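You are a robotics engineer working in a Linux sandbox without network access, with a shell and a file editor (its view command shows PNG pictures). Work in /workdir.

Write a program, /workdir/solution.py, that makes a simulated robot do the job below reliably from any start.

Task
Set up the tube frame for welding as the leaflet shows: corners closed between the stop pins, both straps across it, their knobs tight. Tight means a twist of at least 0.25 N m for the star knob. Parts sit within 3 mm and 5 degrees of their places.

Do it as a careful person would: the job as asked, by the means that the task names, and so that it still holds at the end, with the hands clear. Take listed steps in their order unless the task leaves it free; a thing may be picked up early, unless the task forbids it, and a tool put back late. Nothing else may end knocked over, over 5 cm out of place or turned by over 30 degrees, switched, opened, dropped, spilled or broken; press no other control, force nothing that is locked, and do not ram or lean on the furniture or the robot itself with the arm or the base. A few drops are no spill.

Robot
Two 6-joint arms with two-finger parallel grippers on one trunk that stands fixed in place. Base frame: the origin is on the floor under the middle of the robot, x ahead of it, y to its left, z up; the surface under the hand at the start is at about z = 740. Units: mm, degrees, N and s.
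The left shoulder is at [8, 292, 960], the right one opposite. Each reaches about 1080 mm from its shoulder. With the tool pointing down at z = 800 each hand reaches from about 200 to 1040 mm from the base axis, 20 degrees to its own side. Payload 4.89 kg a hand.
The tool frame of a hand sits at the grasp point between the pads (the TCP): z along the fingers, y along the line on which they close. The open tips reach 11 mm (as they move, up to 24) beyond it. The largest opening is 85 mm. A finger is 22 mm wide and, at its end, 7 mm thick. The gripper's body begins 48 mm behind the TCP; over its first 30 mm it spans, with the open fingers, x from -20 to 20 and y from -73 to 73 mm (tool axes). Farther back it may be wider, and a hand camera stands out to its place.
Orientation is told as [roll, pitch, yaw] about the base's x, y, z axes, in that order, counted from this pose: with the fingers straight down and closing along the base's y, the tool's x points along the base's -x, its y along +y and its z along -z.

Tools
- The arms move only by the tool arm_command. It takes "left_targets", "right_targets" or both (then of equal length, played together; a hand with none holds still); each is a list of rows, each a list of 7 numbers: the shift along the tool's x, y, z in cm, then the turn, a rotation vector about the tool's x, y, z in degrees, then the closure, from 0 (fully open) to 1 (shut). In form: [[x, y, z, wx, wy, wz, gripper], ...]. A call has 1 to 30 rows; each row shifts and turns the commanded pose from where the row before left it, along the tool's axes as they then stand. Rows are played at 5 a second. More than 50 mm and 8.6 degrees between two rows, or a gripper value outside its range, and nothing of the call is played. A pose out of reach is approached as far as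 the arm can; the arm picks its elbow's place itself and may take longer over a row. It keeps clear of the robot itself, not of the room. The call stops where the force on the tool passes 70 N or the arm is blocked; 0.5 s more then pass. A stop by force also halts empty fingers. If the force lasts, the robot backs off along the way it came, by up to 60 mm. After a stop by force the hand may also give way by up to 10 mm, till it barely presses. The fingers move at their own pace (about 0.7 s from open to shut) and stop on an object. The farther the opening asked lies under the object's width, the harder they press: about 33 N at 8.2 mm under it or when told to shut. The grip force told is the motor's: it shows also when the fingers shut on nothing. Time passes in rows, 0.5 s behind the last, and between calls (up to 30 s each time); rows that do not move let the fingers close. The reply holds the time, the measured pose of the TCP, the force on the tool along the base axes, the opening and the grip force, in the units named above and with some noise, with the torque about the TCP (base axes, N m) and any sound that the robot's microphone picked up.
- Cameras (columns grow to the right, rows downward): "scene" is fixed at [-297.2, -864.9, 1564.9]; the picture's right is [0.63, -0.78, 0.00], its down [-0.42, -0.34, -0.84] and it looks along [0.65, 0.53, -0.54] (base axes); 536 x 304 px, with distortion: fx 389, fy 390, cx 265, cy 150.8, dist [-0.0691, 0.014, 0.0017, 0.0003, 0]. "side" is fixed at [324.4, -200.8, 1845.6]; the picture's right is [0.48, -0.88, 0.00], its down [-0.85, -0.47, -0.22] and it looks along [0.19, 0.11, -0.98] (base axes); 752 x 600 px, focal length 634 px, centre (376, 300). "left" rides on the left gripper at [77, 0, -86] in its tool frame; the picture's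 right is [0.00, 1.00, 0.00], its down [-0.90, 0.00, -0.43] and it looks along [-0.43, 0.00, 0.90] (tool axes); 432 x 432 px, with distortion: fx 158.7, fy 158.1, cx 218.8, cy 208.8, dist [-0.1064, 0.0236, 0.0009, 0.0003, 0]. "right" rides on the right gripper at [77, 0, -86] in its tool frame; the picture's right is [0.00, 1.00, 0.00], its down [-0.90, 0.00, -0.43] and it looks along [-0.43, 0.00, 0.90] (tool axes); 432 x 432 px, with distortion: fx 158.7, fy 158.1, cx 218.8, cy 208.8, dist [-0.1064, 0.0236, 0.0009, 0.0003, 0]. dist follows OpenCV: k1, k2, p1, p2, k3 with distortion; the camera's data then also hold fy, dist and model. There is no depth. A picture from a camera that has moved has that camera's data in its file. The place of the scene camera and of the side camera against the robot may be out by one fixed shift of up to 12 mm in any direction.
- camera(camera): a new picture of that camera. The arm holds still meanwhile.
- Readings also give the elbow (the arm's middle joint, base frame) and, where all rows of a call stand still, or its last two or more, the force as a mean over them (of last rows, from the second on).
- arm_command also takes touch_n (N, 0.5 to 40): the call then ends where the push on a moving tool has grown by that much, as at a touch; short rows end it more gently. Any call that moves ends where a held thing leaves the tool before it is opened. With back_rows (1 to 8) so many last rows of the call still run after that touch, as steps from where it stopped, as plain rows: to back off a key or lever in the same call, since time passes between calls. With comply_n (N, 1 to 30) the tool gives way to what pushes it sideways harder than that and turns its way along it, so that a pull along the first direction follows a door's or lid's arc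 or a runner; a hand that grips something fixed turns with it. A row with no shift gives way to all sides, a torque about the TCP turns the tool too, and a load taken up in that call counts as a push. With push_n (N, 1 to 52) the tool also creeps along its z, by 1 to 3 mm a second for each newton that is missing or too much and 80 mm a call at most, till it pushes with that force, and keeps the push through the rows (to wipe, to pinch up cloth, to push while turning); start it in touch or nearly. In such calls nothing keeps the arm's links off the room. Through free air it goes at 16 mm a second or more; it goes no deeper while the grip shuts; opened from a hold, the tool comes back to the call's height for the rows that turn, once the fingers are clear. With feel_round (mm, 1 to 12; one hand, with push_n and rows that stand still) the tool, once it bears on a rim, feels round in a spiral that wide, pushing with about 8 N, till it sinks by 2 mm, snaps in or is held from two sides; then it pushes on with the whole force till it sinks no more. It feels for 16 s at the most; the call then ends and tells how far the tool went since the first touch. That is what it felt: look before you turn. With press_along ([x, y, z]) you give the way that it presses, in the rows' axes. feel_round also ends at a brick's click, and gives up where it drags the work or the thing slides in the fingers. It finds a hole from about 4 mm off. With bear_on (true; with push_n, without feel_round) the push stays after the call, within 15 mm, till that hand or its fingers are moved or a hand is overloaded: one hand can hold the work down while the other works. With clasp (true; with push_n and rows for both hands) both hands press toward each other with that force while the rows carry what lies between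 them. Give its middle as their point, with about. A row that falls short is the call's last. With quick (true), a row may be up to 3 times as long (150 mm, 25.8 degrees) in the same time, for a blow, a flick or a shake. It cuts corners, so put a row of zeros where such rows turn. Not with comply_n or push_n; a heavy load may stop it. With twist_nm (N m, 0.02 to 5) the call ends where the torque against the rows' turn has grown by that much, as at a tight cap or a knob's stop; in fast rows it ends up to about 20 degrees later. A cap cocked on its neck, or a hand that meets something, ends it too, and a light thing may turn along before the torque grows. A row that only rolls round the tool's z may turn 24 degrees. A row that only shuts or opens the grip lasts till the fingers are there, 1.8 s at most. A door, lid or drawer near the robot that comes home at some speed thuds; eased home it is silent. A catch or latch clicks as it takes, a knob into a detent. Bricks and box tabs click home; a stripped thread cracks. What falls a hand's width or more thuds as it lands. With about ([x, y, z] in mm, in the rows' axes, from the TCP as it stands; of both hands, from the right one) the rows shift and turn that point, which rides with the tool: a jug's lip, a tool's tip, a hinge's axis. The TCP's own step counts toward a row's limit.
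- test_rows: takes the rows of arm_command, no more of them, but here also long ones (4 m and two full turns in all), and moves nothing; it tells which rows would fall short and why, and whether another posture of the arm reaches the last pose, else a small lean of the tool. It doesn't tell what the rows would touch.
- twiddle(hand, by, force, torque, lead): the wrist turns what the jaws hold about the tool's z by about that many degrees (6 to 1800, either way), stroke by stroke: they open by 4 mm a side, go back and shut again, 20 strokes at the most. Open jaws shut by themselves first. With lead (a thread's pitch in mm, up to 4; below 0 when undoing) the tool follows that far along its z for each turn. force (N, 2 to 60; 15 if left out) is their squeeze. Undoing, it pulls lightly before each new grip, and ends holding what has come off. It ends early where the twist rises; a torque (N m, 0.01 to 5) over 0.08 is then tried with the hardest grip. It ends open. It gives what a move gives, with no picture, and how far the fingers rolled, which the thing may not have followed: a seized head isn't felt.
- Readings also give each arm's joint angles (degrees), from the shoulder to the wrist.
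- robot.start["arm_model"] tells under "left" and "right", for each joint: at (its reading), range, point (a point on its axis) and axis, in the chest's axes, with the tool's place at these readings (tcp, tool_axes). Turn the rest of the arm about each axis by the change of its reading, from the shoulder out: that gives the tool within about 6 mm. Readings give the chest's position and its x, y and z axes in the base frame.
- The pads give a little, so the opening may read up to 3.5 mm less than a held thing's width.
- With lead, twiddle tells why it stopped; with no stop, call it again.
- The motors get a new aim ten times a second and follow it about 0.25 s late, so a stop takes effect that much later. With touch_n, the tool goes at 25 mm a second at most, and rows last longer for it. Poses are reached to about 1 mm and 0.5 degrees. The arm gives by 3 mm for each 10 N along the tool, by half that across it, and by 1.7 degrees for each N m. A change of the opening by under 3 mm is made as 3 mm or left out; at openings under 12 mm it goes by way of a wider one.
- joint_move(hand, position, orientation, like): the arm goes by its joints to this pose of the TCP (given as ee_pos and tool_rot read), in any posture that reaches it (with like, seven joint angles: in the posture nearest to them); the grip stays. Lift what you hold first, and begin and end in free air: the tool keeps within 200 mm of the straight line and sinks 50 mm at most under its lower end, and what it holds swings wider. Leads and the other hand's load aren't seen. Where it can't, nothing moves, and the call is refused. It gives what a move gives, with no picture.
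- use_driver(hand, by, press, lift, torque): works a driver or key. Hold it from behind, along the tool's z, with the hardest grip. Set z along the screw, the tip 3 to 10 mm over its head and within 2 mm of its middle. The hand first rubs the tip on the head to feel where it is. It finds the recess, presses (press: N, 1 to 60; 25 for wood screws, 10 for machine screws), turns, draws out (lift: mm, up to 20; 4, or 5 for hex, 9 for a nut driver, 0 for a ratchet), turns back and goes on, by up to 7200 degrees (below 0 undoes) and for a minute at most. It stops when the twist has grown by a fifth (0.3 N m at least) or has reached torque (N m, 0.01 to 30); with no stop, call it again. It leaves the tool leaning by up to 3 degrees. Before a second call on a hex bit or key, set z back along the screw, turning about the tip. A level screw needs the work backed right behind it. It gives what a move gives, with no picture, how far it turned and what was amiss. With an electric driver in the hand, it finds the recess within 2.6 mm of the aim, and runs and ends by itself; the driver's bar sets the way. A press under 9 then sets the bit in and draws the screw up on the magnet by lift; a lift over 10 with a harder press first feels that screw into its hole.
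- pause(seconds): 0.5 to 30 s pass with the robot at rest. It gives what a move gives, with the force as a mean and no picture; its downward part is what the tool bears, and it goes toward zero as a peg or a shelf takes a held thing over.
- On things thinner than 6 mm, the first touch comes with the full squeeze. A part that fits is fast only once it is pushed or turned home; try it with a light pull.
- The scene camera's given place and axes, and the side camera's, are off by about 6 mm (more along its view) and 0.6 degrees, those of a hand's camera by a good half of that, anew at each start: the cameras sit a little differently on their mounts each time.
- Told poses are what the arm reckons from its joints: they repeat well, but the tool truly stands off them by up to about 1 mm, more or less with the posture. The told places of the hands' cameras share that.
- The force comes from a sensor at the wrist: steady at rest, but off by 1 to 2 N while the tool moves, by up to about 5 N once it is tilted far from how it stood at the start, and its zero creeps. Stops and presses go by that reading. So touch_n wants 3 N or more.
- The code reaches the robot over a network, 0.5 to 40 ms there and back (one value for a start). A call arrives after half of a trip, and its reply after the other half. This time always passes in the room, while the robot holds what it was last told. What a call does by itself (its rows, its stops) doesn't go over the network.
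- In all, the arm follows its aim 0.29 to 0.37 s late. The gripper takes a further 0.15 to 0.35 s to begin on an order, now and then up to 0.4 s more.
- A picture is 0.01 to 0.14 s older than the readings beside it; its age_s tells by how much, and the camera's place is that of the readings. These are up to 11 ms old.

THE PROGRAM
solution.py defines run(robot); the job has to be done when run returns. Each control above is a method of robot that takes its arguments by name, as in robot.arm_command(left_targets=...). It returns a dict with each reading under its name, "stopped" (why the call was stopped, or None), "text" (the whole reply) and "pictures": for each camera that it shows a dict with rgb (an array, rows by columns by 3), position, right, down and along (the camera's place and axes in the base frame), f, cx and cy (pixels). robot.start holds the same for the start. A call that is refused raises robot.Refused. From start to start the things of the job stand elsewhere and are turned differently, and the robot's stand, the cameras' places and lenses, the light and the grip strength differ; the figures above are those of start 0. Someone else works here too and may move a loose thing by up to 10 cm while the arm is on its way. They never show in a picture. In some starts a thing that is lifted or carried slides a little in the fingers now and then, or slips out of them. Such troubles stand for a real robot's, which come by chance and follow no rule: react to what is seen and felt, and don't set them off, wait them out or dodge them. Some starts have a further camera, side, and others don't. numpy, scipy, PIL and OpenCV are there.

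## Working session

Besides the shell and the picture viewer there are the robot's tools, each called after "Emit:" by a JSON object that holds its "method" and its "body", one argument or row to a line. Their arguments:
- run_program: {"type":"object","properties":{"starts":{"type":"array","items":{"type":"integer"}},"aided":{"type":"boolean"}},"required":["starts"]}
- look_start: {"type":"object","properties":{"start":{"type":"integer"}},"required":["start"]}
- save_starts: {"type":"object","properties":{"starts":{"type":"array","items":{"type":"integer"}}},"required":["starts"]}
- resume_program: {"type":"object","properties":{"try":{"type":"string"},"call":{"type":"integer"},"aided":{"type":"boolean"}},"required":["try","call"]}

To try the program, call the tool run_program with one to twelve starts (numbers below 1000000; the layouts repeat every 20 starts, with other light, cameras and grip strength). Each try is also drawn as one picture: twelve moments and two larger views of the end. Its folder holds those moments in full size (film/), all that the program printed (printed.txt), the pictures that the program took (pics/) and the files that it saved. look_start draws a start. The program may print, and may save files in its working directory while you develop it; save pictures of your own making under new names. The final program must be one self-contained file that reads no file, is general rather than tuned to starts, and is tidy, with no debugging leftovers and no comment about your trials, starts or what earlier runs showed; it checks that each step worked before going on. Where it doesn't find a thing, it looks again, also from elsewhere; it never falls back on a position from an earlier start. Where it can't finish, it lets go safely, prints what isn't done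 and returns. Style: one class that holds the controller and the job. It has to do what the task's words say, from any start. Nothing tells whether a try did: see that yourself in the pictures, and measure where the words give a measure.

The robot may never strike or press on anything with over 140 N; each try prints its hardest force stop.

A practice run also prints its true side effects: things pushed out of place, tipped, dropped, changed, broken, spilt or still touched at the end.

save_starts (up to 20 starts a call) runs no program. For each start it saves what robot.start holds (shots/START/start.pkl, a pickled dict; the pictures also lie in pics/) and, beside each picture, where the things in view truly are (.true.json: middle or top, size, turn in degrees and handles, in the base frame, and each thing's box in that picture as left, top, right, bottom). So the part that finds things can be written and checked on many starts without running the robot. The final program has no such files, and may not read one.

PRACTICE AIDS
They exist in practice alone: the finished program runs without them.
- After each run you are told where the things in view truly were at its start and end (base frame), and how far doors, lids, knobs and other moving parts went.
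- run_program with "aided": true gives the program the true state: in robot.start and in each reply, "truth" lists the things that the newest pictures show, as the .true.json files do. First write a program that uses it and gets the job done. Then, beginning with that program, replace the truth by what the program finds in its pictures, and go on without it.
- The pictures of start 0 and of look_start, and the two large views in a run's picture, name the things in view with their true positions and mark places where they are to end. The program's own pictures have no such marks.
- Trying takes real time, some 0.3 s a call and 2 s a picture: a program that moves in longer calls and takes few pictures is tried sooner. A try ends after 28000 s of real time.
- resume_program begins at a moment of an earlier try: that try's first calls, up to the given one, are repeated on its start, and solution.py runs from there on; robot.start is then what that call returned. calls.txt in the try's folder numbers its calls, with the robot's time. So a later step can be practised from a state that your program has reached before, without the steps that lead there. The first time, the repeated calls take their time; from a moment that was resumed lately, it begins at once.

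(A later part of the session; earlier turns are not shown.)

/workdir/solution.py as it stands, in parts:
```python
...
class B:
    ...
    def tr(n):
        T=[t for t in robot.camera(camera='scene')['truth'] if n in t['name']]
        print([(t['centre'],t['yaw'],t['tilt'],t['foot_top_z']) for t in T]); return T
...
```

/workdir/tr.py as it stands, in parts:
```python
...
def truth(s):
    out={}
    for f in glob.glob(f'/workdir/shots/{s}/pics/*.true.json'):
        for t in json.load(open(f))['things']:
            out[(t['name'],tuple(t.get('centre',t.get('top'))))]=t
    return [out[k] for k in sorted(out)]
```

```bash
cd /workdir && ls -la . src runs && cat src/a_geometry.py
```

```text
.:
total 76
drwxr-xr-x  8 agent agent 4096 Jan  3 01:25 .
drwxr-xr-x 22 root  root  4096 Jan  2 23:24 ..
-rw-r--r--  1 agent agent 1728 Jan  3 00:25 base.py
-rw-r--r--  1 agent agent 1073 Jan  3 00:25 cam.py
-rw-r--r--  1 agent agent  487 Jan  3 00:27 mont.py
drwxr-xr-x  2 agent agent 4096 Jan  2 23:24 pics
drwxr-xr-x  8 agent agent 4096 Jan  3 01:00 runs
drwxr-xr-x 22 agent agent 4096 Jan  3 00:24 shots
-rw-r--r--  1 agent agent 5361 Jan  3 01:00 solution.py
drwxr-xr-x  2 agent agent 4096 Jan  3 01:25 src
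drwxr-xr-x  3 agent agent 4096 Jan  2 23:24 start0
-rw-r--r--  1 agent agent 1241 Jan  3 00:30 t1.py
-rw-r--r--  1 agent agent 1274 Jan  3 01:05 t2.py
-rw-r--r--  1 agent agent 1333 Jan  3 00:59 t3.py
-rw-r--r--  1 agent agent  261 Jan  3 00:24 tr.py
drwxr-xr-x  2 agent agent 4096 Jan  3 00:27 v
-rw-r--r--  1 agent agent 3945 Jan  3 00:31 vis0.py
-rw-r--r--  1 agent agent 3958 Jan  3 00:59 vis1.py

runs:
total 32
drwxr-xr-x 8 agent agent 4096 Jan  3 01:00 .
drwxr-xr-x 8 agent agent 4096 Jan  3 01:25 ..
drwxr-xr-x 3 agent agent 4096 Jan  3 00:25 002_start5
drwxr-xr-x 4 agent agent 4096 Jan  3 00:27 003_start5
drwxr-xr-x 4 agent agent 4096 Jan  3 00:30 004_start5
drwxr-xr-x 4 agent agent 4096 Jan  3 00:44 005_start5
drwxr-xr-x 4 agent agent 4096 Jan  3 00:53 006_start5
drwxr-xr-x 4 agent agent 4096 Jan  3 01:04 007_start0

src:
total 36
drwxr-xr-x 2 agent agent  4096 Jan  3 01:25 .
drwxr-xr-x 8 agent agent  4096 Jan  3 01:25 ..
-rw-r--r-- 1 agent agent 10734 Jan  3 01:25 a_geometry.py
-rw-r--r-- 1 agent agent 12837 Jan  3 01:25 b_vision.py
"""Set up the tube frame for welding, in the order of the leaflet.

Six stop pins go into the plate, then the long and the short tubes between
them, the two straps onto the studs, and last the star knobs, screwed tight.

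Both hand cameras are calibrated on the plate's grid of holes. Each part is
found by fitting its outline to the pictures: where it lies, again in the
fingers, and once more in its place. Lengths are in mm, angles in degrees, and
a pose is a 4x4 matrix.
"""
from itertools import product
from types import SimpleNamespace

import cv2
import numpy as np
from numpy.linalg import inv, norm
from scipy import ndimage
from scipy.optimize import least_squares
from scipy.spatial.transform import Rotation

SIDE = {"left": 1, "right": -1}
UP = np.array([0.0, 0.0, 1.0])
DOWN = np.diag([-1.0, 1.0, -1.0, 1.0])  # the tool with its fingers straight down
FULL_OPENING = 85.0
FINGER_REACH = 24.0                     # from the TCP to the fingertips
WRIST_BACK = 242.0                      # from the TCP to the wrist's middle
PLATE_HEIGHT = 32.0                     # the plate's face over the table
STUD_HEIGHT = 46.0
HOLE_PITCH = 50.0
THREAD_LEAD = 1.5
KNOB_TORQUE = 0.4                       # N m; 0.25 counts as tight


# ---------------------------------------------------------------- geometry

def pose(position=(0, 0, 0), turn=(0, 0, 0)):
    """A pose, or a stack of them, from positions and rotation vectors."""
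    position, turn = np.broadcast_arrays(np.array(position, float), np.array(turn, float))
    matrix = np.tile(np.eye(4), position.shape[:-1] + (1, 1))
    matrix[..., :3, :3] = Rotation.from_rotvec(turn.copy(), degrees=True).as_matrix()
    matrix[..., :3, 3] = position
    return matrix


def spin(angle):
    return pose(turn=np.multiply.outer(angle, UP))


def turn_of(matrix):
    return Rotation.from_matrix(matrix[..., :3, :3]).as_rotvec(degrees=True)


def moved(matrix, shift=(0, 0, 0), turn=(0, 0, 0)):
    """The pose, shifted and turned about its own origin along the base axes."""
    result = pose(turn=turn) @ matrix @ pose(np.zeros(np.shape(shift)))
    result[..., :3, 3] = matrix[..., :3, 3] + shift
    return result


def transform(matrix, points):
    return points @ np.swapaxes(matrix[..., :3, :3], -1, -2) + matrix[..., None, :3, 3]


def unit(vectors):
    return vectors / (norm(vectors, axis=-1, keepdims=True) + 1e-12)


def dot(a, b):
    return np.einsum("...i,...i->...", a, b)


def ramp(value, zero, one):
    return np.clip((value - zero) / (one - zero), 0, 1)


def tilt(axis):
    """The angle between a unit vector and the vertical."""
    return np.degrees(np.arccos(np.clip(axis[..., 2], -1, 1)))


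def righting(axis):
    """The shortest rotation vector that turns a unit vector straight up."""
    return unit(np.cross(axis + [1e-9, 0, 0], UP)) * tilt(axis)[..., None]


def grid(*axes):
    return np.stack(np.meshgrid(*axes, indexing="ij"), -1).reshape(-1, len(axes)).astype(float)


def box_points(low, high, step):
    """Points on the faces of a box."""
    points = grid(*[np.linspace(a, b, int(np.ceil(abs(b - a) / step)) + 1) for a, b in zip(low, high)])
    return points[(np.isclose(points, low) | np.isclose(points, high)).any(1)]


def gripper_points(opening):
    """Clouds of points, in the tool frame, for the convex pieces of a gripper."""
    half = opening / 2
    tip = np.sqrt(57.15 ** 2 - (half - 4.9) ** 2) - 32.7
    one_side = [box_points((-11, half, tip - 38), (11, half + 7.5, tip), 6),
                box_points((-14, half, tip - 58), (14, half + 30, tip - 40), 8),
                box_points((-19, half, -85), (19, 68, tip - 58), 12)]
    body = [box_points((-20, -40, -95), (20, 40, -48), 14),
            box_points((-58, -40, -190), (40, 40, -90), 25),
            box_points((62, -22, -124), (108, 22, -78), 16)]
    return one_side + [cloud * (1, -1, 1) for cloud in one_side] + body


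# ------------------------------------------------------------------ shapes

def to_box(points, half, middle=(0, 0, 0)):
    return (np.abs(points - middle) - half).max(-1)


def to_cylinder(points, radius, bottom, top):
    x, y, z = np.moveaxis(points, -1, 0)
    return np.maximum(np.hypot(x, y) - radius, np.maximum(bottom - z, z - top))


def ring(radius, z, count=24):
    angle = np.arange(count) * 2 * np.pi / count
    radius = radius(angle) if callable(radius) else radius
    return np.c_[radius * np.cos(angle), radius * np.sin(angle), np.full(count, z)]


def rectangle(half_x, half_y, z):
    return np.array([(-half_x, -half_y, z), (half_x, -half_y, z), (half_x, half_y, z), (-half_x, half_y, z)])


def star(angle):
    return 16.9 + 2.9 * np.cos(6 * angle) + 0.5 * np.cos(12 * angle)


def edges_of(rings):
    """(point, tangent, one face's normal, the other's) along the edges of a stack of rings."""
    rings = np.array(rings, float)
    after = np.roll(rings, -1, 1)
    sides = unit(np.cross(after[:-1] - rings[1:], after[1:] - rings[:-1]))
    cap = np.tile(UP, (1, rings.shape[1], 1))
    faces = np.concatenate([-cap, sides, cap])
    lines = []
    for k, i in np.ndindex(rings.shape[:2]):
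        lines.append((rings[k, i], after[k, i], faces[k, i], faces[k + 1, i]))
        if k + 1 < len(rings):
            lines.append((rings[k, i], rings[k + 1, i], sides[k, i - 1], sides[k, i]))
    edges = []
    for a, b, one, other in lines:
        count = max(1, int(np.sqrt(norm(b - a)) - 0.5))
        edges += [(a + (b - a) * (j + 0.5) / count, unit(b - a), one, other) for j in range(count)]
    return edges


def rim_of(middle, radius, normal=UP):
    """Edge entries for the mouth of a hole in a face with this normal."""
    return [(middle + point, unit(np.cross(UP, point)), normal, normal) for point in ring(radius, 0, 12)]


def shape(colour, distance, painted, plain=(), **more):
    """A model: edges where it has its colour, other edges, and a signed distance."""
    edges = np.array([*painted, *plain])
    model = dict(colour=colour, distance=distance, points=edges[:, 0], tangents=edges[:, 1],
                 normals=edges[:, 2:], painted=np.arange(len(edges)) < len(painted),
                 radius=norm(edges[:, 0], axis=1).max(), foot=-edges[:, 0, 2].min(),
                 same=spin([0]), rests=spin([0]))
    return SimpleNamespace(**{**model, **more})


def tube_shape(length):
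    outer, inner = length / 2, length / 2 - 25
    corners = np.array([(-outer, -12.5, 0), (outer, -12.5, 0), (inner, 12.5, 0), (-inner, 12.5, 0)])

    def distance(points):
        mitre = (np.abs(points[..., 0]) + points[..., 1] - inner - 12.5) / np.sqrt(2)
        return np.maximum(to_box(points, (outer, 12.5, 12.5)), mitre)

    return shape("blue", distance, edges_of([corners - 12.5 * UP, corners + 12.5 * UP]),
                 same=pose(turn=[(0, 0, 0), (0, 180, 0)]), rests=QUARTER_ROLLS, depth=25.0)


def to_plate(points):
    folded = np.concatenate([np.abs(points[..., :2]), points[..., 2:]], -1)
    return np.minimum.reduce([to_box(points, (125, 175, 6), (0, 0, -6)),
                              to_box(folded, (145, 13, 3), (0, 125, 3 - PLATE_HEIGHT)),
                              to_cylinder(folded - (0, 50, 0), 4.5, 0, STUD_HEIGHT)])


def to_pin(points):
    return np.minimum(to_cylinder(points, 12.5 - 2.5 * ramp(points[..., 2], 17, 20.5), -4.5, 20.5),
                      to_cylinder(points, 7.8, -20.5, 0))


def to_knob(points):
    lobes = star(np.arctan2(points[..., 1], points[..., 0]))
    return np.minimum(to_cylinder(points, lobes, -1.5, 11.5), to_cylinder(points, 10, -11.5, 0))


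def to_leaflet(points):
    """The leaflet leans back on its stand; its frame has z along the sheet's normal."""
    return np.maximum(to_box(points @ LEAFLET_LEAN[:3, :3].T, (97, 210, 133), (29, 0, 0)), points[..., 2])


QUARTER_ROLLS = pose(turn=[(angle, 0, 0) for angle in (0, 90, 180, 270)])
LEAFLET_LEAN = pose(turn=(0, -63, 0))
# The plate's frame: its origin in the middle of the face, y through both studs.
HOLES = np.array([(x, y, 0.0) for x in range(-100, 101, 50) for y in range(-150, 151, 50)
                  if (x, abs(y)) != (0, 50)])

# same: turns that leave a part as it was; rests: the ways in which it can lie;
# depth: how far it goes down from the first touch into its place.
SHAPES = {
    "plate": shape(None, to_plate, [], [edge for hole in HOLES for edge in rim_of(hole, 8)], radius=220.0),
    "leaflet": shape("bright", to_leaflet, edges_of([rectangle(148.5, 210, -0.5), rectangle(148.5, 210, 0)]),
                     rests=LEAFLET_LEAN[None]),
    "block": shape("wood", lambda points: to_box(points, (54, 82, 10.5)),
                   edges_of([rectangle(54, 82, -10.5), rectangle(54, 82, 10.5)])),
    "stop pin": shape("yellow", to_pin, edges_of([ring(12.5, -4.5), ring(12.5, 17), ring(10, 20.5)]),
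                      edges_of([ring(7.8, -20.5), ring(7.8, -4)]),
                      same=spin(np.arange(0, 360, 15)), rests=QUARTER_ROLLS, depth=16.0),
    "long tube": tube_shape(273),
    "short tube": tube_shape(173),
    "strap": shape("red", lambda points: to_box(points, (84, 13, 5)),
                   edges_of([rectangle(84, 13, -5), rectangle(84, 13, 5)]),
                   rim_of(5 * UP, 5.4) + rim_of(-5 * UP, 5.4, -UP),
                   same=pose(turn=[(0, 0, 0), (0, 0, 180), (0, 180, 0), (180, 0, 0)]),
                   rests=QUARTER_ROLLS[:2], depth=21.0),
    "star knob": shape("dark", to_knob, edges_of([ring(star, -1.5, 48), ring(star, 11.5, 48)]),
                       edges_of([ring(10, -11.5), ring(10, -1)]) + rim_of(11.5 * UP, 5) + rim_of(-11.5 * UP, 5, -UP),
                       same=spin(np.arange(0, 360, 30)), rests=QUARTER_ROLLS, depth=11.0),
}

# The leaflet's steps: each kind of part with its places in the plate's frame.
STEPS = {
    "stop pin": [pose((x, y, 4.5)) for x, y in
                 [(100, 100), (0, 150), (-100, 100), (100, -100), (0, -150), (-100, -100)]],
    "long tube": [pose((74.5, 0, 12.5), 90 * UP), pose((-74.5, 0, 12.5), -90 * UP)],
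    "short tube": [pose((0, -123.7, 12.5)), pose((0, 123.7, 12.5), 180 * UP)],
    "strap": [pose((0, 50, 30)), pose((0, -50, 30))],
    "star knob": [pose((0, 50, 46.5)), pose((0, -50, 46.5))],
}


def clearance(things, points):
    """How far each point is from the nearest of these things, told up to 40 mm."""
    least = np.full(points.shape[:-1], 40.0)
    for thing in things:
        offset = points - thing.pose[:3, 3]
        near = dot(offset, offset) < (thing.shape.radius + 40) ** 2
        least[near] = np.minimum(least[near], thing.shape.distance(offset[near] @ thing.pose[:3, :3]))
    return least


def new_thing(kind, where):
    return SimpleNamespace(kind=kind, shape=SHAPES[kind], pose=where, quality=0.0, tight=False)
```

```bash
cd /workdir && cat src/b_vision.py && cat base.py tr.py mont.py t1.py
```

```text
# ------------------------------------------------------------------ vision

def told_camera(picture):
    axes = np.array([picture["right"], picture["down"], picture["along"]], float).T
    return pose(picture["position"], turn_of(axes))


def make_view(picture, mount, white, tool, opening):
    """A hand camera's picture with its corrected pose and a mask of what the gripper leaves free."""
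    rgb = picture["rgb"].astype(np.float32)
    view = SimpleNamespace(
        told=told_camera(picture), camera=told_camera(picture) @ mount,
        focal=np.array([picture["f"], picture.get("fy", picture["f"])]),
        centre=np.array([picture["cx"], picture["cy"]]) - 0.5, dist=picture.get("dist", np.zeros(5)),
        light=((rgb + 2) / 257) ** 2.2, log=np.log(cv2.GaussianBlur(rgb, (0, 0), 0.7) + 4),
        white=white, colours={})
    hidden = np.zeros(rgb.shape[:2], np.uint8)
    for cloud in gripper_points(opening)[:7]:
        cv2.fillConvexPoly(hidden, cv2.convexHull(project(view, transform(tool, cloud)).astype(np.int32)), 1)
    hidden[[0, -1]] = hidden[:, [0, -1]] = hidden[int(0.75 * len(hidden)):] = 1
    view.free = 1 - cv2.dilate(hidden, np.ones((5, 5), np.uint8)).astype(np.float32)
    return view


def project(view, points):
    local = (points - view.camera[:3, 3]) @ view.camera[:3, :3]
    depth = np.maximum(local[..., 2], 0.3 * norm(local, axis=-1) + 1e-6)
    x, y = local[..., 0] / depth, local[..., 1] / depth
    r2 = x * x + y * y
    k1, k2, p1, p2, k3 = view.dist
    gain = 1 + r2 * (k1 + r2 * (k2 + r2 * k3))
    return np.stack([x * gain + 2 * p1 * x * y + p2 * (r2 + 2 * x * x),
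                     y * gain + p1 * (r2 + 2 * y * y) + 2 * p2 * x * y], -1) * view.focal + view.centre


def sample(image, pixels, how=cv2.INTER_LINEAR):
    """An image's values at pixel positions of any array shape."""
    count = pixels.size // 2
    table = np.zeros((count // 1024 + 1, 1024, 2), np.float32)
    table.reshape(-1, 2)[:count] = pixels.reshape(-1, 2)
    values = cv2.remap(image, table, None, how, borderMode=cv2.BORDER_REPLICATE)
    return values.reshape(table.size // 2, -1)[:count].reshape(pixels.shape[:-1] + image.shape[2:])


def colour_map(view, colour):
    """How much each pixel looks like this colour, from 0 to 1; the plate's steel is the white."""
    if colour not in view.colours:
        red, green, blue = np.moveaxis(view.log - view.white, -1, 0)
        grey = ramp(red - green, 0.16, 0.11) * ramp(red - green, -0.1, -0.05) * ramp(blue - red, 0.07, 0.02)
        if colour == "yellow":
            value = ramp(green - blue - 1.3 * (red - green), 0.08, 0.24) * ramp(red - green, 0.05, 0.1)
        elif colour == "wood":
            value = ramp(green - blue, 0.12, 0.24) * ramp(red - green, 0.08, 0.16)
        elif colour == "red":
            value = ramp(red - 2 * green + blue, 0.08, 0.3) * ramp(red - green, 0.1, 0.2)
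        elif colour == "blue":
            value = ramp(blue - red, 0.02, 0.065) * ramp(blue - red, 0.35, 0.25)
        elif colour == "dark":
            around = ndimage.uniform_filter(ndimage.grey_closing(green, 61), 21)
            value = ramp(around - green, 0.05, 0.9) * grey
        else:
            value = ramp(ndimage.grey_closing(green, 5) - np.median(green), -0.2, 0.4) * grey
        view.colours[colour] = value.astype(np.float32)
    return view.colours[colour]


def in_sight(view, points, things):
    """Which points are in the picture and hidden neither by the gripper nor by these things."""
    toward = unit(view.camera[:3, 3] - points)
    rays = points[:, None] + toward[:, None] * np.r_[1:12:1.5, 12:80:4][:, None]
    return (sample(view.free, project(view, points)) > 0.99) & (clearance(things, rays).min(1) > -0.4)


def outward(model, index, sight):
    """The directions that lead off a model across these edges, at right angles to the line of sight."""
    across = unit(np.cross(model.tangents[index], sight))
    return across * np.where(dot(across, model.normals[index].sum(1)) < 0, -1, 1)[:, None]


def overlap(model, poses, views, gap):
    """For each pose, how well the model's outline has its colour inside and another outside."""
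    points, normals = model.points[model.painted], model.normals[model.painted]
    total, weight = np.zeros(len(poses)), np.full(len(poses), 1e-6)
    for view in views:
        eye = np.einsum("nji,nj->ni", poses[:, :3, :3], view.camera[:3, 3] - poses[:, :3, 3])
        facing = [eye @ normals[:, k].T > dot(points, normals[:, k]) for k in (0, 1)]
        which, index = np.nonzero(facing[0] != facing[1])
        axes = poses[which, :3, :3]
        edge = np.einsum("nij,nj->ni", axes, points[index]) + poses[which, :3, 3]
        off = gap * np.einsum("nij,nj->ni", axes, outward(model, index, eye[which] - points[index]))
        pixels = project(view, np.stack([edge - off, edge + off]))
        inside, outside = sample(colour_map(view, model.colour), pixels)
        seen = sample(view.free, pixels[0])
        total += np.bincount(which, seen * (inside - 0.8 * outside), len(poses))
        weight += np.bincount(which, 0.75 * seen + 0.25, len(poses))
    return total / weight


def climb(model, poses, views, spread, rng, frame=np.eye(3)):
    """Improve each pose by random steps; spread is their first size along and about the frame's axes."""
    tries = 40
    for scale in np.geomspace(1, 0.08, 10):
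        steps = rng.normal(size=(len(poses), tries, 6)) * spread * scale * (rng.random((len(poses), tries, 6)) < 0.6)
        steps[:, 0] = 0
        steps = steps.reshape(-1, 6)
        trial = moved(np.repeat(poses, tries, 0), steps[:, :3] @ frame.T, steps[:, 3:] @ frame.T)
        score = overlap(model, trial, views, 1.5 + 4 * scale).reshape(-1, tries)
        poses = trial[score.argmax(1) + tries * np.arange(len(poses))]
    return poses, score.max(1)


def match_edges(thing, view, others, reach):
    """Look up to `reach` pixels across each visible edge of a thing for that edge in the picture.

    Gives the edge points, the directions across them, the offsets found (mm),
    the size of a pixel there (mm), and how clear each edge is, from 0 to 1.
    """
    model = thing.shape
    sight = transform(inv(thing.pose), view.camera[None, :3, 3]) - model.points
    facing = dot(sight[:, None], model.normals) > 0
    bend = dot(model.normals[:, 0], model.normals[:, 1])
    outline = facing[:, 0] != facing[:, 1]
    index = np.flatnonzero(outline | (facing.all(1) & ((bend < 0.65) | (bend > 0.9999))))
    index = index[in_sight(view, transform(thing.pose, model.points[index]), [thing, *others])]
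    points = transform(thing.pose, model.points[index])
    across = outward(model, index, sight[index]) @ thing.pose[:3, :3].T
    along = model.tangents[index] @ thing.pose[:3, :3].T
    pixel = 1 / norm(project(view, points + across) - project(view, points), axis=1)

    steps = np.arange(-reach - 2, reach + 2.01, 0.25)
    lines = points[:, None] + across[:, None] * (pixel[:, None] * steps)[..., None]
    light = np.mean([sample(view.light, project(view, lines + (side * pixel[:, None] * along)[:, None]),
                            cv2.INTER_CUBIC) for side in (-0.8, 0, 0.8)], 0)
    slope = ndimage.gaussian_filter1d(light, 2, axis=1, order=1)
    level = ndimage.gaussian_filter1d(light, 4, axis=1) + 0.01
    strength = 4 * norm(slope / level, axis=-1)
    if model.colour:
        colour = sample(colour_map(view, model.colour), project(view, lines))
        inside, outside = np.roll(colour, 7, 1), np.roll(colour, -7, 1)
        fitting = np.where(outline[index, None], ramp(inside - 0.75 * outside, 0, 0.4),
                           ramp(np.minimum(inside, outside), 0, 0.3))
        strength *= np.where(model.painted[index, None], fitting, 1)
    steep = norm(slope / level.mean(1, keepdims=True), axis=-1)
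    before, after = np.roll(steep, 1, 1), np.roll(steep, -1, 1)
    peaks = (steep >= before) & (steep > after) & (np.abs(steps) <= reach)
    merit = peaks * np.sqrt(strength) * np.exp(-(steps / reach) ** 2)
    best = np.arange(len(points)), merit.argmax(1)
    between = 0.125 * (before - after)[best] / np.minimum((before - 2 * steep + after)[best], -1e-9)
    offset = (steps[best[1]] + np.clip(between, -0.25, 0.25)) * pixel
    return points, across, offset, pixel, ramp(strength[best], 0.03, 0.1) * peaks[best]


def fit(thing, views, others, doubt, frame=np.eye(3), reaches=(5, 4, 3, 2, 2, 2)):
    """The thing with its pose fitted to the edges in the pictures, and the share of edges that agree.

    doubt: how far the given pose may be off, along and about the frame's axes.
    """
    found = new_thing(thing.kind, thing.pose)
    change = np.zeros(6)
    for reach in reaches:
        matches = [match_edges(found, view, others, reach) for view in views]
        points, across, offset, pixel, clear = (np.concatenate(column) for column in zip(*matches))
        if len(points) < 8:
            return new_thing(thing.kind, thing.pose)
        slopes = np.c_[across @ frame, np.radians(np.cross(points - found.pose[:3, 3], across)) @ frame]
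        step = np.zeros(6)
        for width in (reach, reach / 2, reach / 4):
            error = (offset - slopes @ step) / pixel
            weight = clear / (1 + (error / width) ** 2) ** 2 / (0.4 * pixel) ** 2
            step = np.linalg.solve((slopes.T * weight) @ slopes + np.diag(1 / np.square(doubt)),
                                   (slopes.T * weight) @ offset - change / np.square(doubt))
        change += step
        found.pose = moved(found.pose, frame @ step[:3], frame @ step[3:])
        found.quality = np.mean(clear * ramp(np.abs(offset - slopes @ step) / np.maximum(pixel, 0.8), 1.3, 0.6))
    return found


def dark_spots(view, z):
    """The middles of all round dark spots of a hole's size, taken to lie at this height."""
    steps = np.arange(-440, 441, 2.0)
    points = grid(view.camera[0, 3] + 100 + steps, view.camera[1, 3] + steps, [z]).reshape(len(steps), -1, 3)
    pixels = project(view, points)
    level = sample(view.log, pixels).mean(-1)
    soft = cv2.GaussianBlur(level, (0, 0), 1.0)
    around = np.min([np.roll(soft, shift, (0, 1)) for shift in np.round(ring(7.5, 0, 12)[:, :2]).astype(int)], 0)
    free = ndimage.minimum_filter(sample(view.free, pixels), 9)
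    contrast = (around - cv2.GaussianBlur(level, (0, 0), 1.6)) * free
    return points[(contrast > 0.25) & (contrast == ndimage.maximum_filter(contrast, 13))]


def find_grid(view, z):
    """The plate's rough pose from its holes, and by how many holes it beats the next best; or None."""
    spots = dark_spots(view, z)[:, :2]
    cells, lattice = [], None
    for spot in spots:
        for x, y in (spots - spot)[np.abs(norm(spots - spot, axis=1) - HOLE_PITCH) < 6]:
            angle = (np.degrees(np.arctan2(y, x)) + 45) % 90 - 45
            trial = np.vstack([HOLE_PITCH * spin(angle)[:2, :2].T, spot])
            for reach in (1.5, 3, 8):
                exact = (spots - trial[2]) @ inv(trial[:2])
                whole = np.round(exact)
                hit = (norm(exact - whole, axis=1) < 0.14) & (norm(whole, axis=1) < reach)
                trial, _, rank, _ = np.linalg.lstsq(np.c_[whole[hit], np.ones(hit.sum())], spots[hit], rcond=None)
                if rank < 3:
                    break
            if rank == 3 and hit.sum() > len(cells):
                cells, lattice = whole[hit], trial
    if len(cells) < 8:
        return None
    seen = set(map(tuple, cells))
    options = []
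    for quarter in (0, 90):
        pattern = np.round(transform(spin(quarter), HOLES)[:, :2] / HOLE_PITCH)
        options += [(len(seen & set(map(tuple, pattern + middle))), -quarter, middle)
                    for middle in product(range(-6, 7), repeat=2)]
    second, (count, quarter, middle) = sorted(options)[-2:]
    eye = view.camera[:3, 3]
    scale = np.sqrt(abs(np.linalg.det(lattice[:2]))) / HOLE_PITCH
    angle = np.degrees(np.arctan2(lattice[0, 1] - lattice[1, 0], lattice[0, 0] + lattice[1, 1])) + quarter
    return pose(eye + (np.r_[np.r_[middle, 1] @ lattice, z] - eye) / scale, angle * UP), count - second[0]


def solve_mount(views, sightings, plate):
    """The camera's offset on its mount and the level plate's pose, from (holes, pixels) for each view."""
    def unpack(values):
        return pose(values[:3], values[3:6]), moved(plate, values[6:9], values[9] * UP)

    def errors(values):
        mount, where = unpack(values)
        for view in views:
            view.camera = view.told @ mount
        return np.concatenate([(project(view, transform(where, holes)) - pixels).ravel()
                               for view, (holes, pixels) in zip(views, sightings)])

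    values = least_squares(errors, np.zeros(10), loss="soft_l1", f_scale=0.3).x
    return *unpack(values), np.median(np.abs(errors(values)))

import numpy as np, cv2, pickle
from scipy.spatial.transform import Rotation as Rot
R0=np.diag([-1.,1.,-1.])
def rmat(rpy): return Rot.from_euler('xyz',rpy,degrees=True).as_matrix()@R0
class B:
    def __init__(s,robot):
        s.r=robot; s.last=robot.start; s.grip={'left':0.,'right':0.}; s.log=[]
    def pose(s,h): return np.array(s.last[h+'_ee_pos'],float), rmat(s.last[h+'_tool_rot'])
    def cmd(s,h,rows,**k):
        s.last=s.r.arm_command(**{h+'_targets':rows},**k); return s.last
    def move(s,h,p,rpy=None,grip=None,step=45,hold=0,**k):
        p0,Ra=s.pose(h); Rb=Ra if rpy is None else rmat(rpy)
        if grip is not None: s.grip[h]=grip
        d=np.array(p,float)-p0; w=Rot.from_matrix(Ra.T@Rb).as_rotvec()
        n=int(max(1,np.ceil(np.linalg.norm(d)/step),np.ceil(np.degrees(np.linalg.norm(w))/8)))
        rows=[]
        for i in range(n):
            Ri=Ra@Rot.from_rotvec(w*i/n).as_matrix()
            rows.append([*map(float,Ri.T@d/n/10),*map(float,np.degrees(w)/n),s.grip[h]])
        rows+=[[0,0,0,0,0,0,s.grip[h]]]*hold
        for i in range(0,len(rows),30):
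            o=s.cmd(h,rows[i:i+30],**k)
            if o['stopped']: break
        print('move',h,np.round(p,1),rpy,'->',o[h+'_ee_pos'],o[h+'_tool_rot'],'F',o[h+'_contact_force'],'T',o[h+'_wrist_torque'],'op',o[h+'_opening'],o[h+'_finger_force'],o['stopped'],'t',o['time_s'])
        return o
    def snap(s,c,tag=''):
        o=s.r.camera(camera=c); pic=dict(o['pictures'][c]); pic['tag']=tag; pic['cam']=c
        pic['read']={k:v for k,v in s.last.items() if k!='pictures'}
        pic['read2']={k:v for k,v in o.items() if k!='pictures'}
        s.log.append(pic); return pic
    def save(s): pickle.dump(s.log,open('log.pkl','wb'))
import json,glob
def truth(s):
    out={}
    for f in glob.glob(f'/workdir/shots/{s}/pics/*.true.json'):
        for t in json.load(open(f))['things']:
            out[(t['name'],tuple(t.get('centre',t.get('top'))))]=t
    return [out[k] for k in sorted(out)]
import pickle,cv2,numpy as np,sys
def mont(ims,out,cols=3,f=1.):
    ims=[cv2.resize(np.ascontiguousarray(i[:,:,::-1]),None,fx=f,fy=f,interpolation=cv2.INTER_CUBIC if f>1 else cv2.INTER_AREA) for i in ims]
    H=max(i.shape[0] for i in ims); W=max(i.shape[1] for i in ims)
    ims=[cv2.copyMakeBorder(i,0,H-i.shape[0],0,W-i.shape[1],0) for i in ims]
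    while len(ims)%cols: ims.append(ims[0]*0)
    cv2.imwrite(out,np.vstack([np.hstack(ims[i:i+cols]) for i in range(0,len(ims),cols)]))
from vis0 import *
L=pickle.load(open('runs/004_start5/log.pkl','rb'))
for h in ('right','left'):
    P=[p for p in L if p['cam']==h and p['tag']=='cal']
    x=np.r_[600,-150,768,0,np.zeros(6)]
    for it in range(4):
        O=[holes(view(p,x[4:]),x[:4] if it else coarse(view(p))[0]) for p in P]
        def res(x,sep=False):
            r=[]
            for p,o in zip(P,O):
                if not len(o): continue
                v=view(p,x[4:10])
                if len(x)>10: v.c=v.c+x[10:12]; v.f=v.f+x[12:14]
                r.append((project(v,x[:3]+HOLES[o[:,0].astype(int)]@rz(x[3]).T)-o[:,1:3]).ravel())
            return r if sep else np.concatenate(r)
        s=least_squares(res,x,loss='soft_l1',f_scale=.3); x=s.x
        print(h,[len(o) for o in O],x,s.fun.std())
    print([r.std().round(2) for r in res(x,True)],[o[:,3].mean().round(2) for o in O])
    s=least_squares(res,np.r_[x,0,0,0,0],loss='soft_l1',f_scale=.3); print(s.x,s.fun.std())
    for p,o in zip(P,O):
        v=view(p,x[4:])
        s=least_squares(lambda y:(project(v,y[:3]+Rot.from_rotvec(y[3:],degrees=True).apply(HOLES[o[:,0].astype(int)]))-o[:,1:3]).ravel(),np.r_[x[:3],0,0,x[3]])
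        print('  ',p['read'][h+'_tool_rot'],s.x,s.fun.std().round(3))
```

```bash
cd /workdir && cat solution.py; cat t2.py t3.py; ls runs/005_start5 runs/005_start5/*/ | head -60; python -c "
import tr,json
for t in tr.truth(5): print(json.dumps(t))"
```

```text
import numpy as np, cv2, pickle
from scipy.spatial.transform import Rotation as Rot
R0=np.diag([-1.,1.,-1.])
def rmat(rpy): return Rot.from_euler('xyz',rpy,degrees=True).as_matrix()@R0
class B:
    def __init__(s,robot):
        s.r=robot; s.last=robot.start; s.grip={'left':0.,'right':0.}; s.log=[]
    def pose(s,h): return np.array(s.last[h+'_ee_pos'],float), rmat(s.last[h+'_tool_rot'])
    def cmd(s,h,rows,**k):
        s.last=s.r.arm_command(**{h+'_targets':rows},**k); return s.last
    def move(s,h,p,rpy=None,grip=None,step=45,hold=0,**k):
        p0,Ra=s.pose(h); Rb=Ra if rpy is None else rmat(rpy)
        if grip is not None: s.grip[h]=grip
        d=np.array(p,float)-p0; w=Rot.from_matrix(Ra.T@Rb).as_rotvec()
        n=int(max(1,np.ceil(np.linalg.norm(d)/step),np.ceil(np.degrees(np.linalg.norm(w))/8)))
        rows=[]
        for i in range(n):
            Ri=Ra@Rot.from_rotvec(w*i/n).as_matrix()
            rows.append([*map(float,Ri.T@d/n/10),*map(float,np.degrees(w)/n),s.grip[h]])
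        rows+=[[0,0,0,0,0,0,s.grip[h]]]*hold
        for i in range(0,len(rows),30):
            o=s.cmd(h,rows[i:i+30],**k)
            if o['stopped']: break
        print('move',h,np.round(p,1),rpy,'->',o[h+'_ee_pos'],o[h+'_tool_rot'],'F',o[h+'_contact_force'],'T',o[h+'_wrist_torque'],'op',o[h+'_opening'],o[h+'_finger_force'],o['stopped'],'t',o['time_s'])
        return o
    def snap(s,c,tag=''):
        o=s.r.camera(camera=c); pic=dict(o['pictures'][c]); pic['tag']=tag; pic['cam']=c
        pic['read']={k:v for k,v in s.last.items() if k!='pictures'}
        pic['read2']={k:v for k,v in o.items() if k!='pictures'}
        s.log.append(pic); return pic
    def save(s): pickle.dump(s.log,open('log.pkl','wb'))
def wrap(a,p=360): return (a+p/2)%p-p/2
def G(w): return 1-w/85
def run(robot):
    b=B(robot); h='right'
    def tr(n):
        T=[t for t in robot.camera(camera='scene')['truth'] if n in t['name']]
        print([(t['centre'],t['yaw'],t['tilt'],t['foot_top_z']) for t in T]); return T
    def show(o): print({k.replace('right_',''):v for k,v in o.items() if k not in('truth','text','pictures') and not k.startswith('left') and not k.startswith('chest') and 'joint' not in k and 'elbow' not in k})
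    def grip(h,w):
        b.grip[h]=G(w); o=b.cmd(h,[[0,0,0,0,0,0,b.grip[h]]]); show(o)
    T=robot.start['truth']
    P=[t for t in T if t['name']=='stop pin']
    c=np.mean([t['centre'] for t in P],0)+(110,300,0); c[2]=772
    b.move('right',[550,-500,1020],[0,0,0])
    for h in ('left','right'):
        for d,rpy in [((20,0,140),(0,0,0)),((0,30,110),(0,0,75)),((0,-30,110),(0,0,-75)),((-20,0,110),(0,28,0)),((20,0,110),(28,0,0)),((20,0,110),(-28,0,0))]:
            b.move(h,c+d,list(rpy),hold=1); b.snap(h,'cal')
        if h=='left': b.move('left',[550,450,1020],[0,0,0])
    b.move('right',[560,-50,900],[0,0,90])
    b.move('left',[560,30,990],[0,-50,-90])
    for w in (85,36): grip('right',w); b.snap('left','gripper')
    b.move('right',[560,-50,900],[0,0,0]); b.snap('left','gripper')
    b.move('left',[550,450,1020],[0,0,0])
    print(robot.test_rows(right_targets=[[-40,40,0,0,0,0,0]]))
    print(robot.test_rows(right_targets=[[0,0,0,0,0,100,0],[0,0,0,0,0,100,0]]))
    print(robot.test_rows(right_targets=[[0,0,1,0,0,0,0]]))
    for i,(t,d) in enumerate(zip(P,[(100,100,52),(20,-120,52),(-60,30,52),(-70,-70,80)])):
        x,y,_=t['centre']; print('--- pin')
        b.move(h,[x,y,860],[0,0,0],grip=G(42))
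        b.move(h,[x,y,792],[0,0,0],touch_n=8); grip(h,0)
        b.move(h,[x,y,860],[0,0,0],step=10)
        q=c+d
        b.move(h,[q[0],q[1],860],[0,0,0]); b.move(h,q,[0,0,0])
        if i==0:
            b.move(h,[q[0]+1.5,q[1],817],[0,0,0])
            for k in range(14):
                o=b.cmd(h,[[0,0,.2,0,0,0,1]]); print(o[h+'_ee_pos'],o[h+'_contact_force'],o['stopped'],o.get('sound'))
                if o[h+'_contact_force'][2]>35: break
            tr('pin')
            for k in range(9):
                o=b.cmd(h,[[0,0,-.3,0,0,0,1]]); print(o[h+'_ee_pos'],o[h+'_contact_force'],o['stopped'],o.get('sound'))
            b.move(h,[q[0]+3,q[1]+1.5,822],[0,0,0])
            show(b.move(h,[q[0]+3,q[1]+1.5,800],[0,0,0],touch_n=6,step=2))
            show(b.cmd(h,[[0,0,0,0,0,0,1]]*3,push_n=20,feel_round=5))
            tr('pin')
        grip(h,60); b.move(h,[q[0],q[1],880],[0,0,0]); robot.pause(seconds=3); t=tr('pin')[i]
        if t['tilt']>45:
            b.move(h,np.array(t['centre'])+(70,0,45),[0,-25,0]); b.snap(h,'pin lying'); b.move(h,np.array(t['centre'])+(0,0,100),[0,0,0])
    for i,t in enumerate([t for t in T if 'knob' in t['name']]):
        x,y,_=t['centre']; st=wrap(t['yaw']+90,60)-90
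        b.move(h,[x,y,880],[0,0,st],grip=G(50)); b.move(h,[x,y,810],[0,30,st])
        b.move(h,np.array([x,y,751])-rmat([0,30,st])[:,2]*18,[0,30,st],touch_n=8); grip(h,0)
        b.move(h,[x,y,880],[0,30,st],step=20)
        q=c+(-175,-60+120*i,30)
        b.move(h,q+(0,0,70),[0,-30-12*i,0]); b.move(h,q,[0,-30-12*i,0]); grip(h,70); robot.pause(seconds=3); t=tr('knob')[i]
        for yaw in (0,90,-90):
            b.move(h,np.array(t['centre'])+(0,0,110),[0,-25,yaw])
            b.move(h,np.array(t['centre'])+Rot.from_euler('z',yaw,degrees=True).apply((70,0,58 if yaw==0 else 30)),[0,-25,yaw]); b.snap(h,'knob lying'); b.move(h,np.array(t['centre'])+(0,0,110),[0,0,yaw])
    b.save()
from vis0 import *
from mont import mont
import re
L=pickle.load(open('runs/007_start0/log.pkl','rb'))
M={l.split()[0]:np.array(l.split('] [')[1].split(']')[0].split(),float)[4:] for l in open('/tmp/m.txt')}
def plane(v,o,a,b,na,g=1):
    nb=na;res=na/230
    G=np.array(o)+np.arange(na,-na,-res)[:,None,None]*np.array(a)+np.arange(-nb,nb,res)[None,:,None]*np.array(b)
    im=(255*(np.clip(sample(v.rgb,project(v,G),cv2.INTER_CUBIC),0,255)/255)**g).astype(np.uint8)
    for k in range(-200,201,10):
        i=int((na-k)/res); j=int((nb+k)/res)
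        if 0<=i<im.shape[0]: im[i,::5]=(0,255,0) if k%50 else (255,0,255)
        if 0<=j<im.shape[1]: im[::5,j]=(0,255,0) if k%50 else (255,0,255)
    return im
V=[view(p,M[p['cam']]) for p in L]
L5=pickle.load(open('runs/003_start5/log.pkl','rb'));m=np.array([0.3,-2.7,-10.6,.2,.03,.5])
ims=[plane(V[13],[560,-39,930],[0,0,1],[1,0,0],75,.5),plane(V[14],[530,-50,960],[0,0,1],[1,0,0],95,.5),plane(V[16],[595,-251,784.5],[1,0,0],[0,1,0],30),plane(V[17],[540,-199,762],[0,0,1],[0,1,0],60,.6),
plane(V[17],[517,-199,763],[1,0,0],[0,1,0],30,.6),plane(V[21],[816,-487,750],[0,0,1],[1,0,0],30,.6),plane(view(L5[11],m),[505,-440,762],[1,0,0],[0,1,0],100),plane(view(L5[8],m),[490,-240,742],[1,0,0],[0,1,0],50,.6)]
mont(ims,'v/a.png',4)
from vis0 import *
from tr import truth
from mont import mont
ims=[]
for s in range(20):
    r=pickle.load(open(f'shots/{s}/start.pkl','rb')); T=truth(s)
    b=np.mean([t['centre'] for t in T if t['name']=='stop pin'],0); c=b+(110,300,0); c[2]=772
    for h in ('left','right'):
        v=view(r['pictures'][h]); L=np.log(cv2.GaussianBlur(v.rgb,(0,0),.6)+4)
        def col(P):
            uv=project(v,np.array(P,float)); m=clear(v,uv)
            return np.median(sample(L,uv[None])[0][m],0) if m.any() else np.full(3,np.nan)
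        tab=col([(c[0]-x,c[1]+y,740) for x in (170,190) for y in range(-200,400,10)])
        def f(P): d=col(P)-tab; return '%5.2f %5.2f %5.2f'%(d[1],d[0]-d[1],d[2]-d[1])
        top=lambda n:[(*t['centre'][:2],t['foot_top_z'][1]) for t in T if n in t['name']]
        if s%2==0:
          if h=='left': print(s,'tab',np.exp(tab).round(),'tube',f(top('tube')),'plate',f(c+HOLES+(14,14,0)),end=' | ')
          else: print('pin',f(top('pin')),'wood',f([(b[0],b[1]+y,762) for y in (-60,0,60)]),'strap',f(np.array(top('strap'))+(0,30,0)),'knob',f(np.array(top('knob'))+(0,9,0)))
        if s in(1,4,12,18):
            d=L-tab; ims+= [v.pic['rgb'][:280],np.clip(128+np.stack([(d[...,0]-d[...,1])*200,-(d[...,2]-d[...,1])*100,(d[...,2]-d[...,0])*400],-1),0,255).astype(np.uint8)[:280]]
mont(ims,'v/a.png',4)
runs/005_start5:
calls.txt
film
film.png
log.pkl
pics
printed.txt
solution.py

runs/005_start5/film/:
00_0s.png
01_26s.png
02_46s.png
03_69s.png
04_86s.png
05_111s.png
06_134s.png
07_171s.png
08_206s.png
09_259s.png
10_446s.png
11_672s.png

runs/005_start5/pics/:
000_left.json
000_left.png
000_right.json
000_right.png
000_scene.json
000_scene.png
000_side.json
000_side.png
003_right.json
003_right.png
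007_right.json
007_right.png
013_right.json
013_right.png
015_right.json
015_right.png
019_right.json
019_right.png
021_right.json
021_right.png
025_right.json
025_right.png
031_right.json
031_right.png
034_right.json
034_right.png
037_right.json
037_right.png
040_right.json
040_right.png
043_right.json
043_right.png
050_right.json
050_right.png
052_right.json
052_right.png
{"name": "clamp strap", "centre": [618.0, -381.0, 745.0], "size": [168.0, 26.0, 10.0], "yaw": -92.0, "tilt": 0, "foot_top_z": [740.0, 750.0], "box": [14, 193, 70, 204]}
{"name": "clamp strap", "centre": [673.0, -418.0, 745.0], "size": [168.0, 26.0, 10.0], "yaw": -96.0, "tilt": 0, "foot_top_z": [740.0, 750.0], "box": [12, 209, 68, 223]}
{"name": "leaflet", "centre": [904.0, -144.0, 873.0], "size": [420.0, 193.0, 265.0], "yaw": -87.0, "tilt": 0, "foot_top_z": [740.0, 1005.0], "box": [67, 249, 214, 393]}
{"name": "long mitered tube", "centre": [555.0, 161.0, 752.0], "size": [273.0, 25.0, 25.0], "yaw": -4.0, "tilt": 0, "foot_top_z": [740.0, 765.0], "box": [237, 103, 266, 225]}
{"name": "long mitered tube", "centre": [622.0, 101.0, 752.0], "size": [273.0, 25.0, 25.0], "yaw": -1.0, "tilt": 0, "foot_top_z": [740.0, 765.0], "box": [218, 140, 231, 247]}
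{"name": "short mitered tube", "centre": [530.0, 245.0, 752.0], "size": [173.0, 25.0, 25.0], "yaw": 175.0, "tilt": 0, "foot_top_z": [740.0, 765.0], "box": [273, 119, 308, 199]}
{"name": "short mitered tube", "centre": [588.0, 356.0, 752.0], "size": [173.0, 25.0, 25.0], "yaw": -145.0, "tilt": 0, "foot_top_z": [740.0, 765.0], "box": [310, 152, 343, 212]}
{"name": "star knob", "centre": [735.0, -443.0, 751.0], "size": [41.0, 37.0, 23.0], "yaw": 118.0, "tilt": 0, "foot_top_z": [740.0, 763.0], "box": [35, 230, 52, 243]}
{"name": "star knob", "centre": [756.0, -340.0, 751.0], "size": [41.0, 37.0, 23.0], "yaw": -93.0, "tilt": 0, "foot_top_z": [740.0, 763.0], "box": [69, 236, 84, 248]}
{"name": "stop pin", "centre": [475.0, -498.0, 766.0], "size": [25.0, 25.0, 41.0], "yaw": -90.0, "tilt": 0, "foot_top_z": [745.0, 786.0]}
{"name": "stop pin", "centre": [475.0, -440.0, 766.0], "size": [25.0, 25.0, 41.0], "yaw": -90.0, "tilt": 0, "foot_top_z": [745.0, 786.0]}
{"name": "stop pin", "centre": [475.0, -382.0, 766.0], "size": [25.0, 25.0, 41.0], "yaw": -90.0, "tilt": 0, "foot_top_z": [745.0, 786.0], "box": [-6, 135, 14, 149]}
{"name": "stop pin", "centre": [535.0, -498.0, 766.0], "size": [25.0, 25.0, 41.0], "yaw": -90.0, "tilt": 0, "foot_top_z": [745.0, 786.0]}
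{"name": "stop pin", "centre": [535.0, -440.0, 766.0], "size": [25.0, 25.0, 41.0], "yaw": -90.0, "tilt": 0, "foot_top_z": [745.0, 786.0], "box": [-5, 164, 5, 176]}
{"name": "stop pin", "centre": [535.0, -382.0, 766.0], "size": [25.0, 25.0, 41.0], "yaw": -90.0, "tilt": 0, "foot_top_z": [745.0, 786.0], "box": [5, 164, 29, 176]}
```

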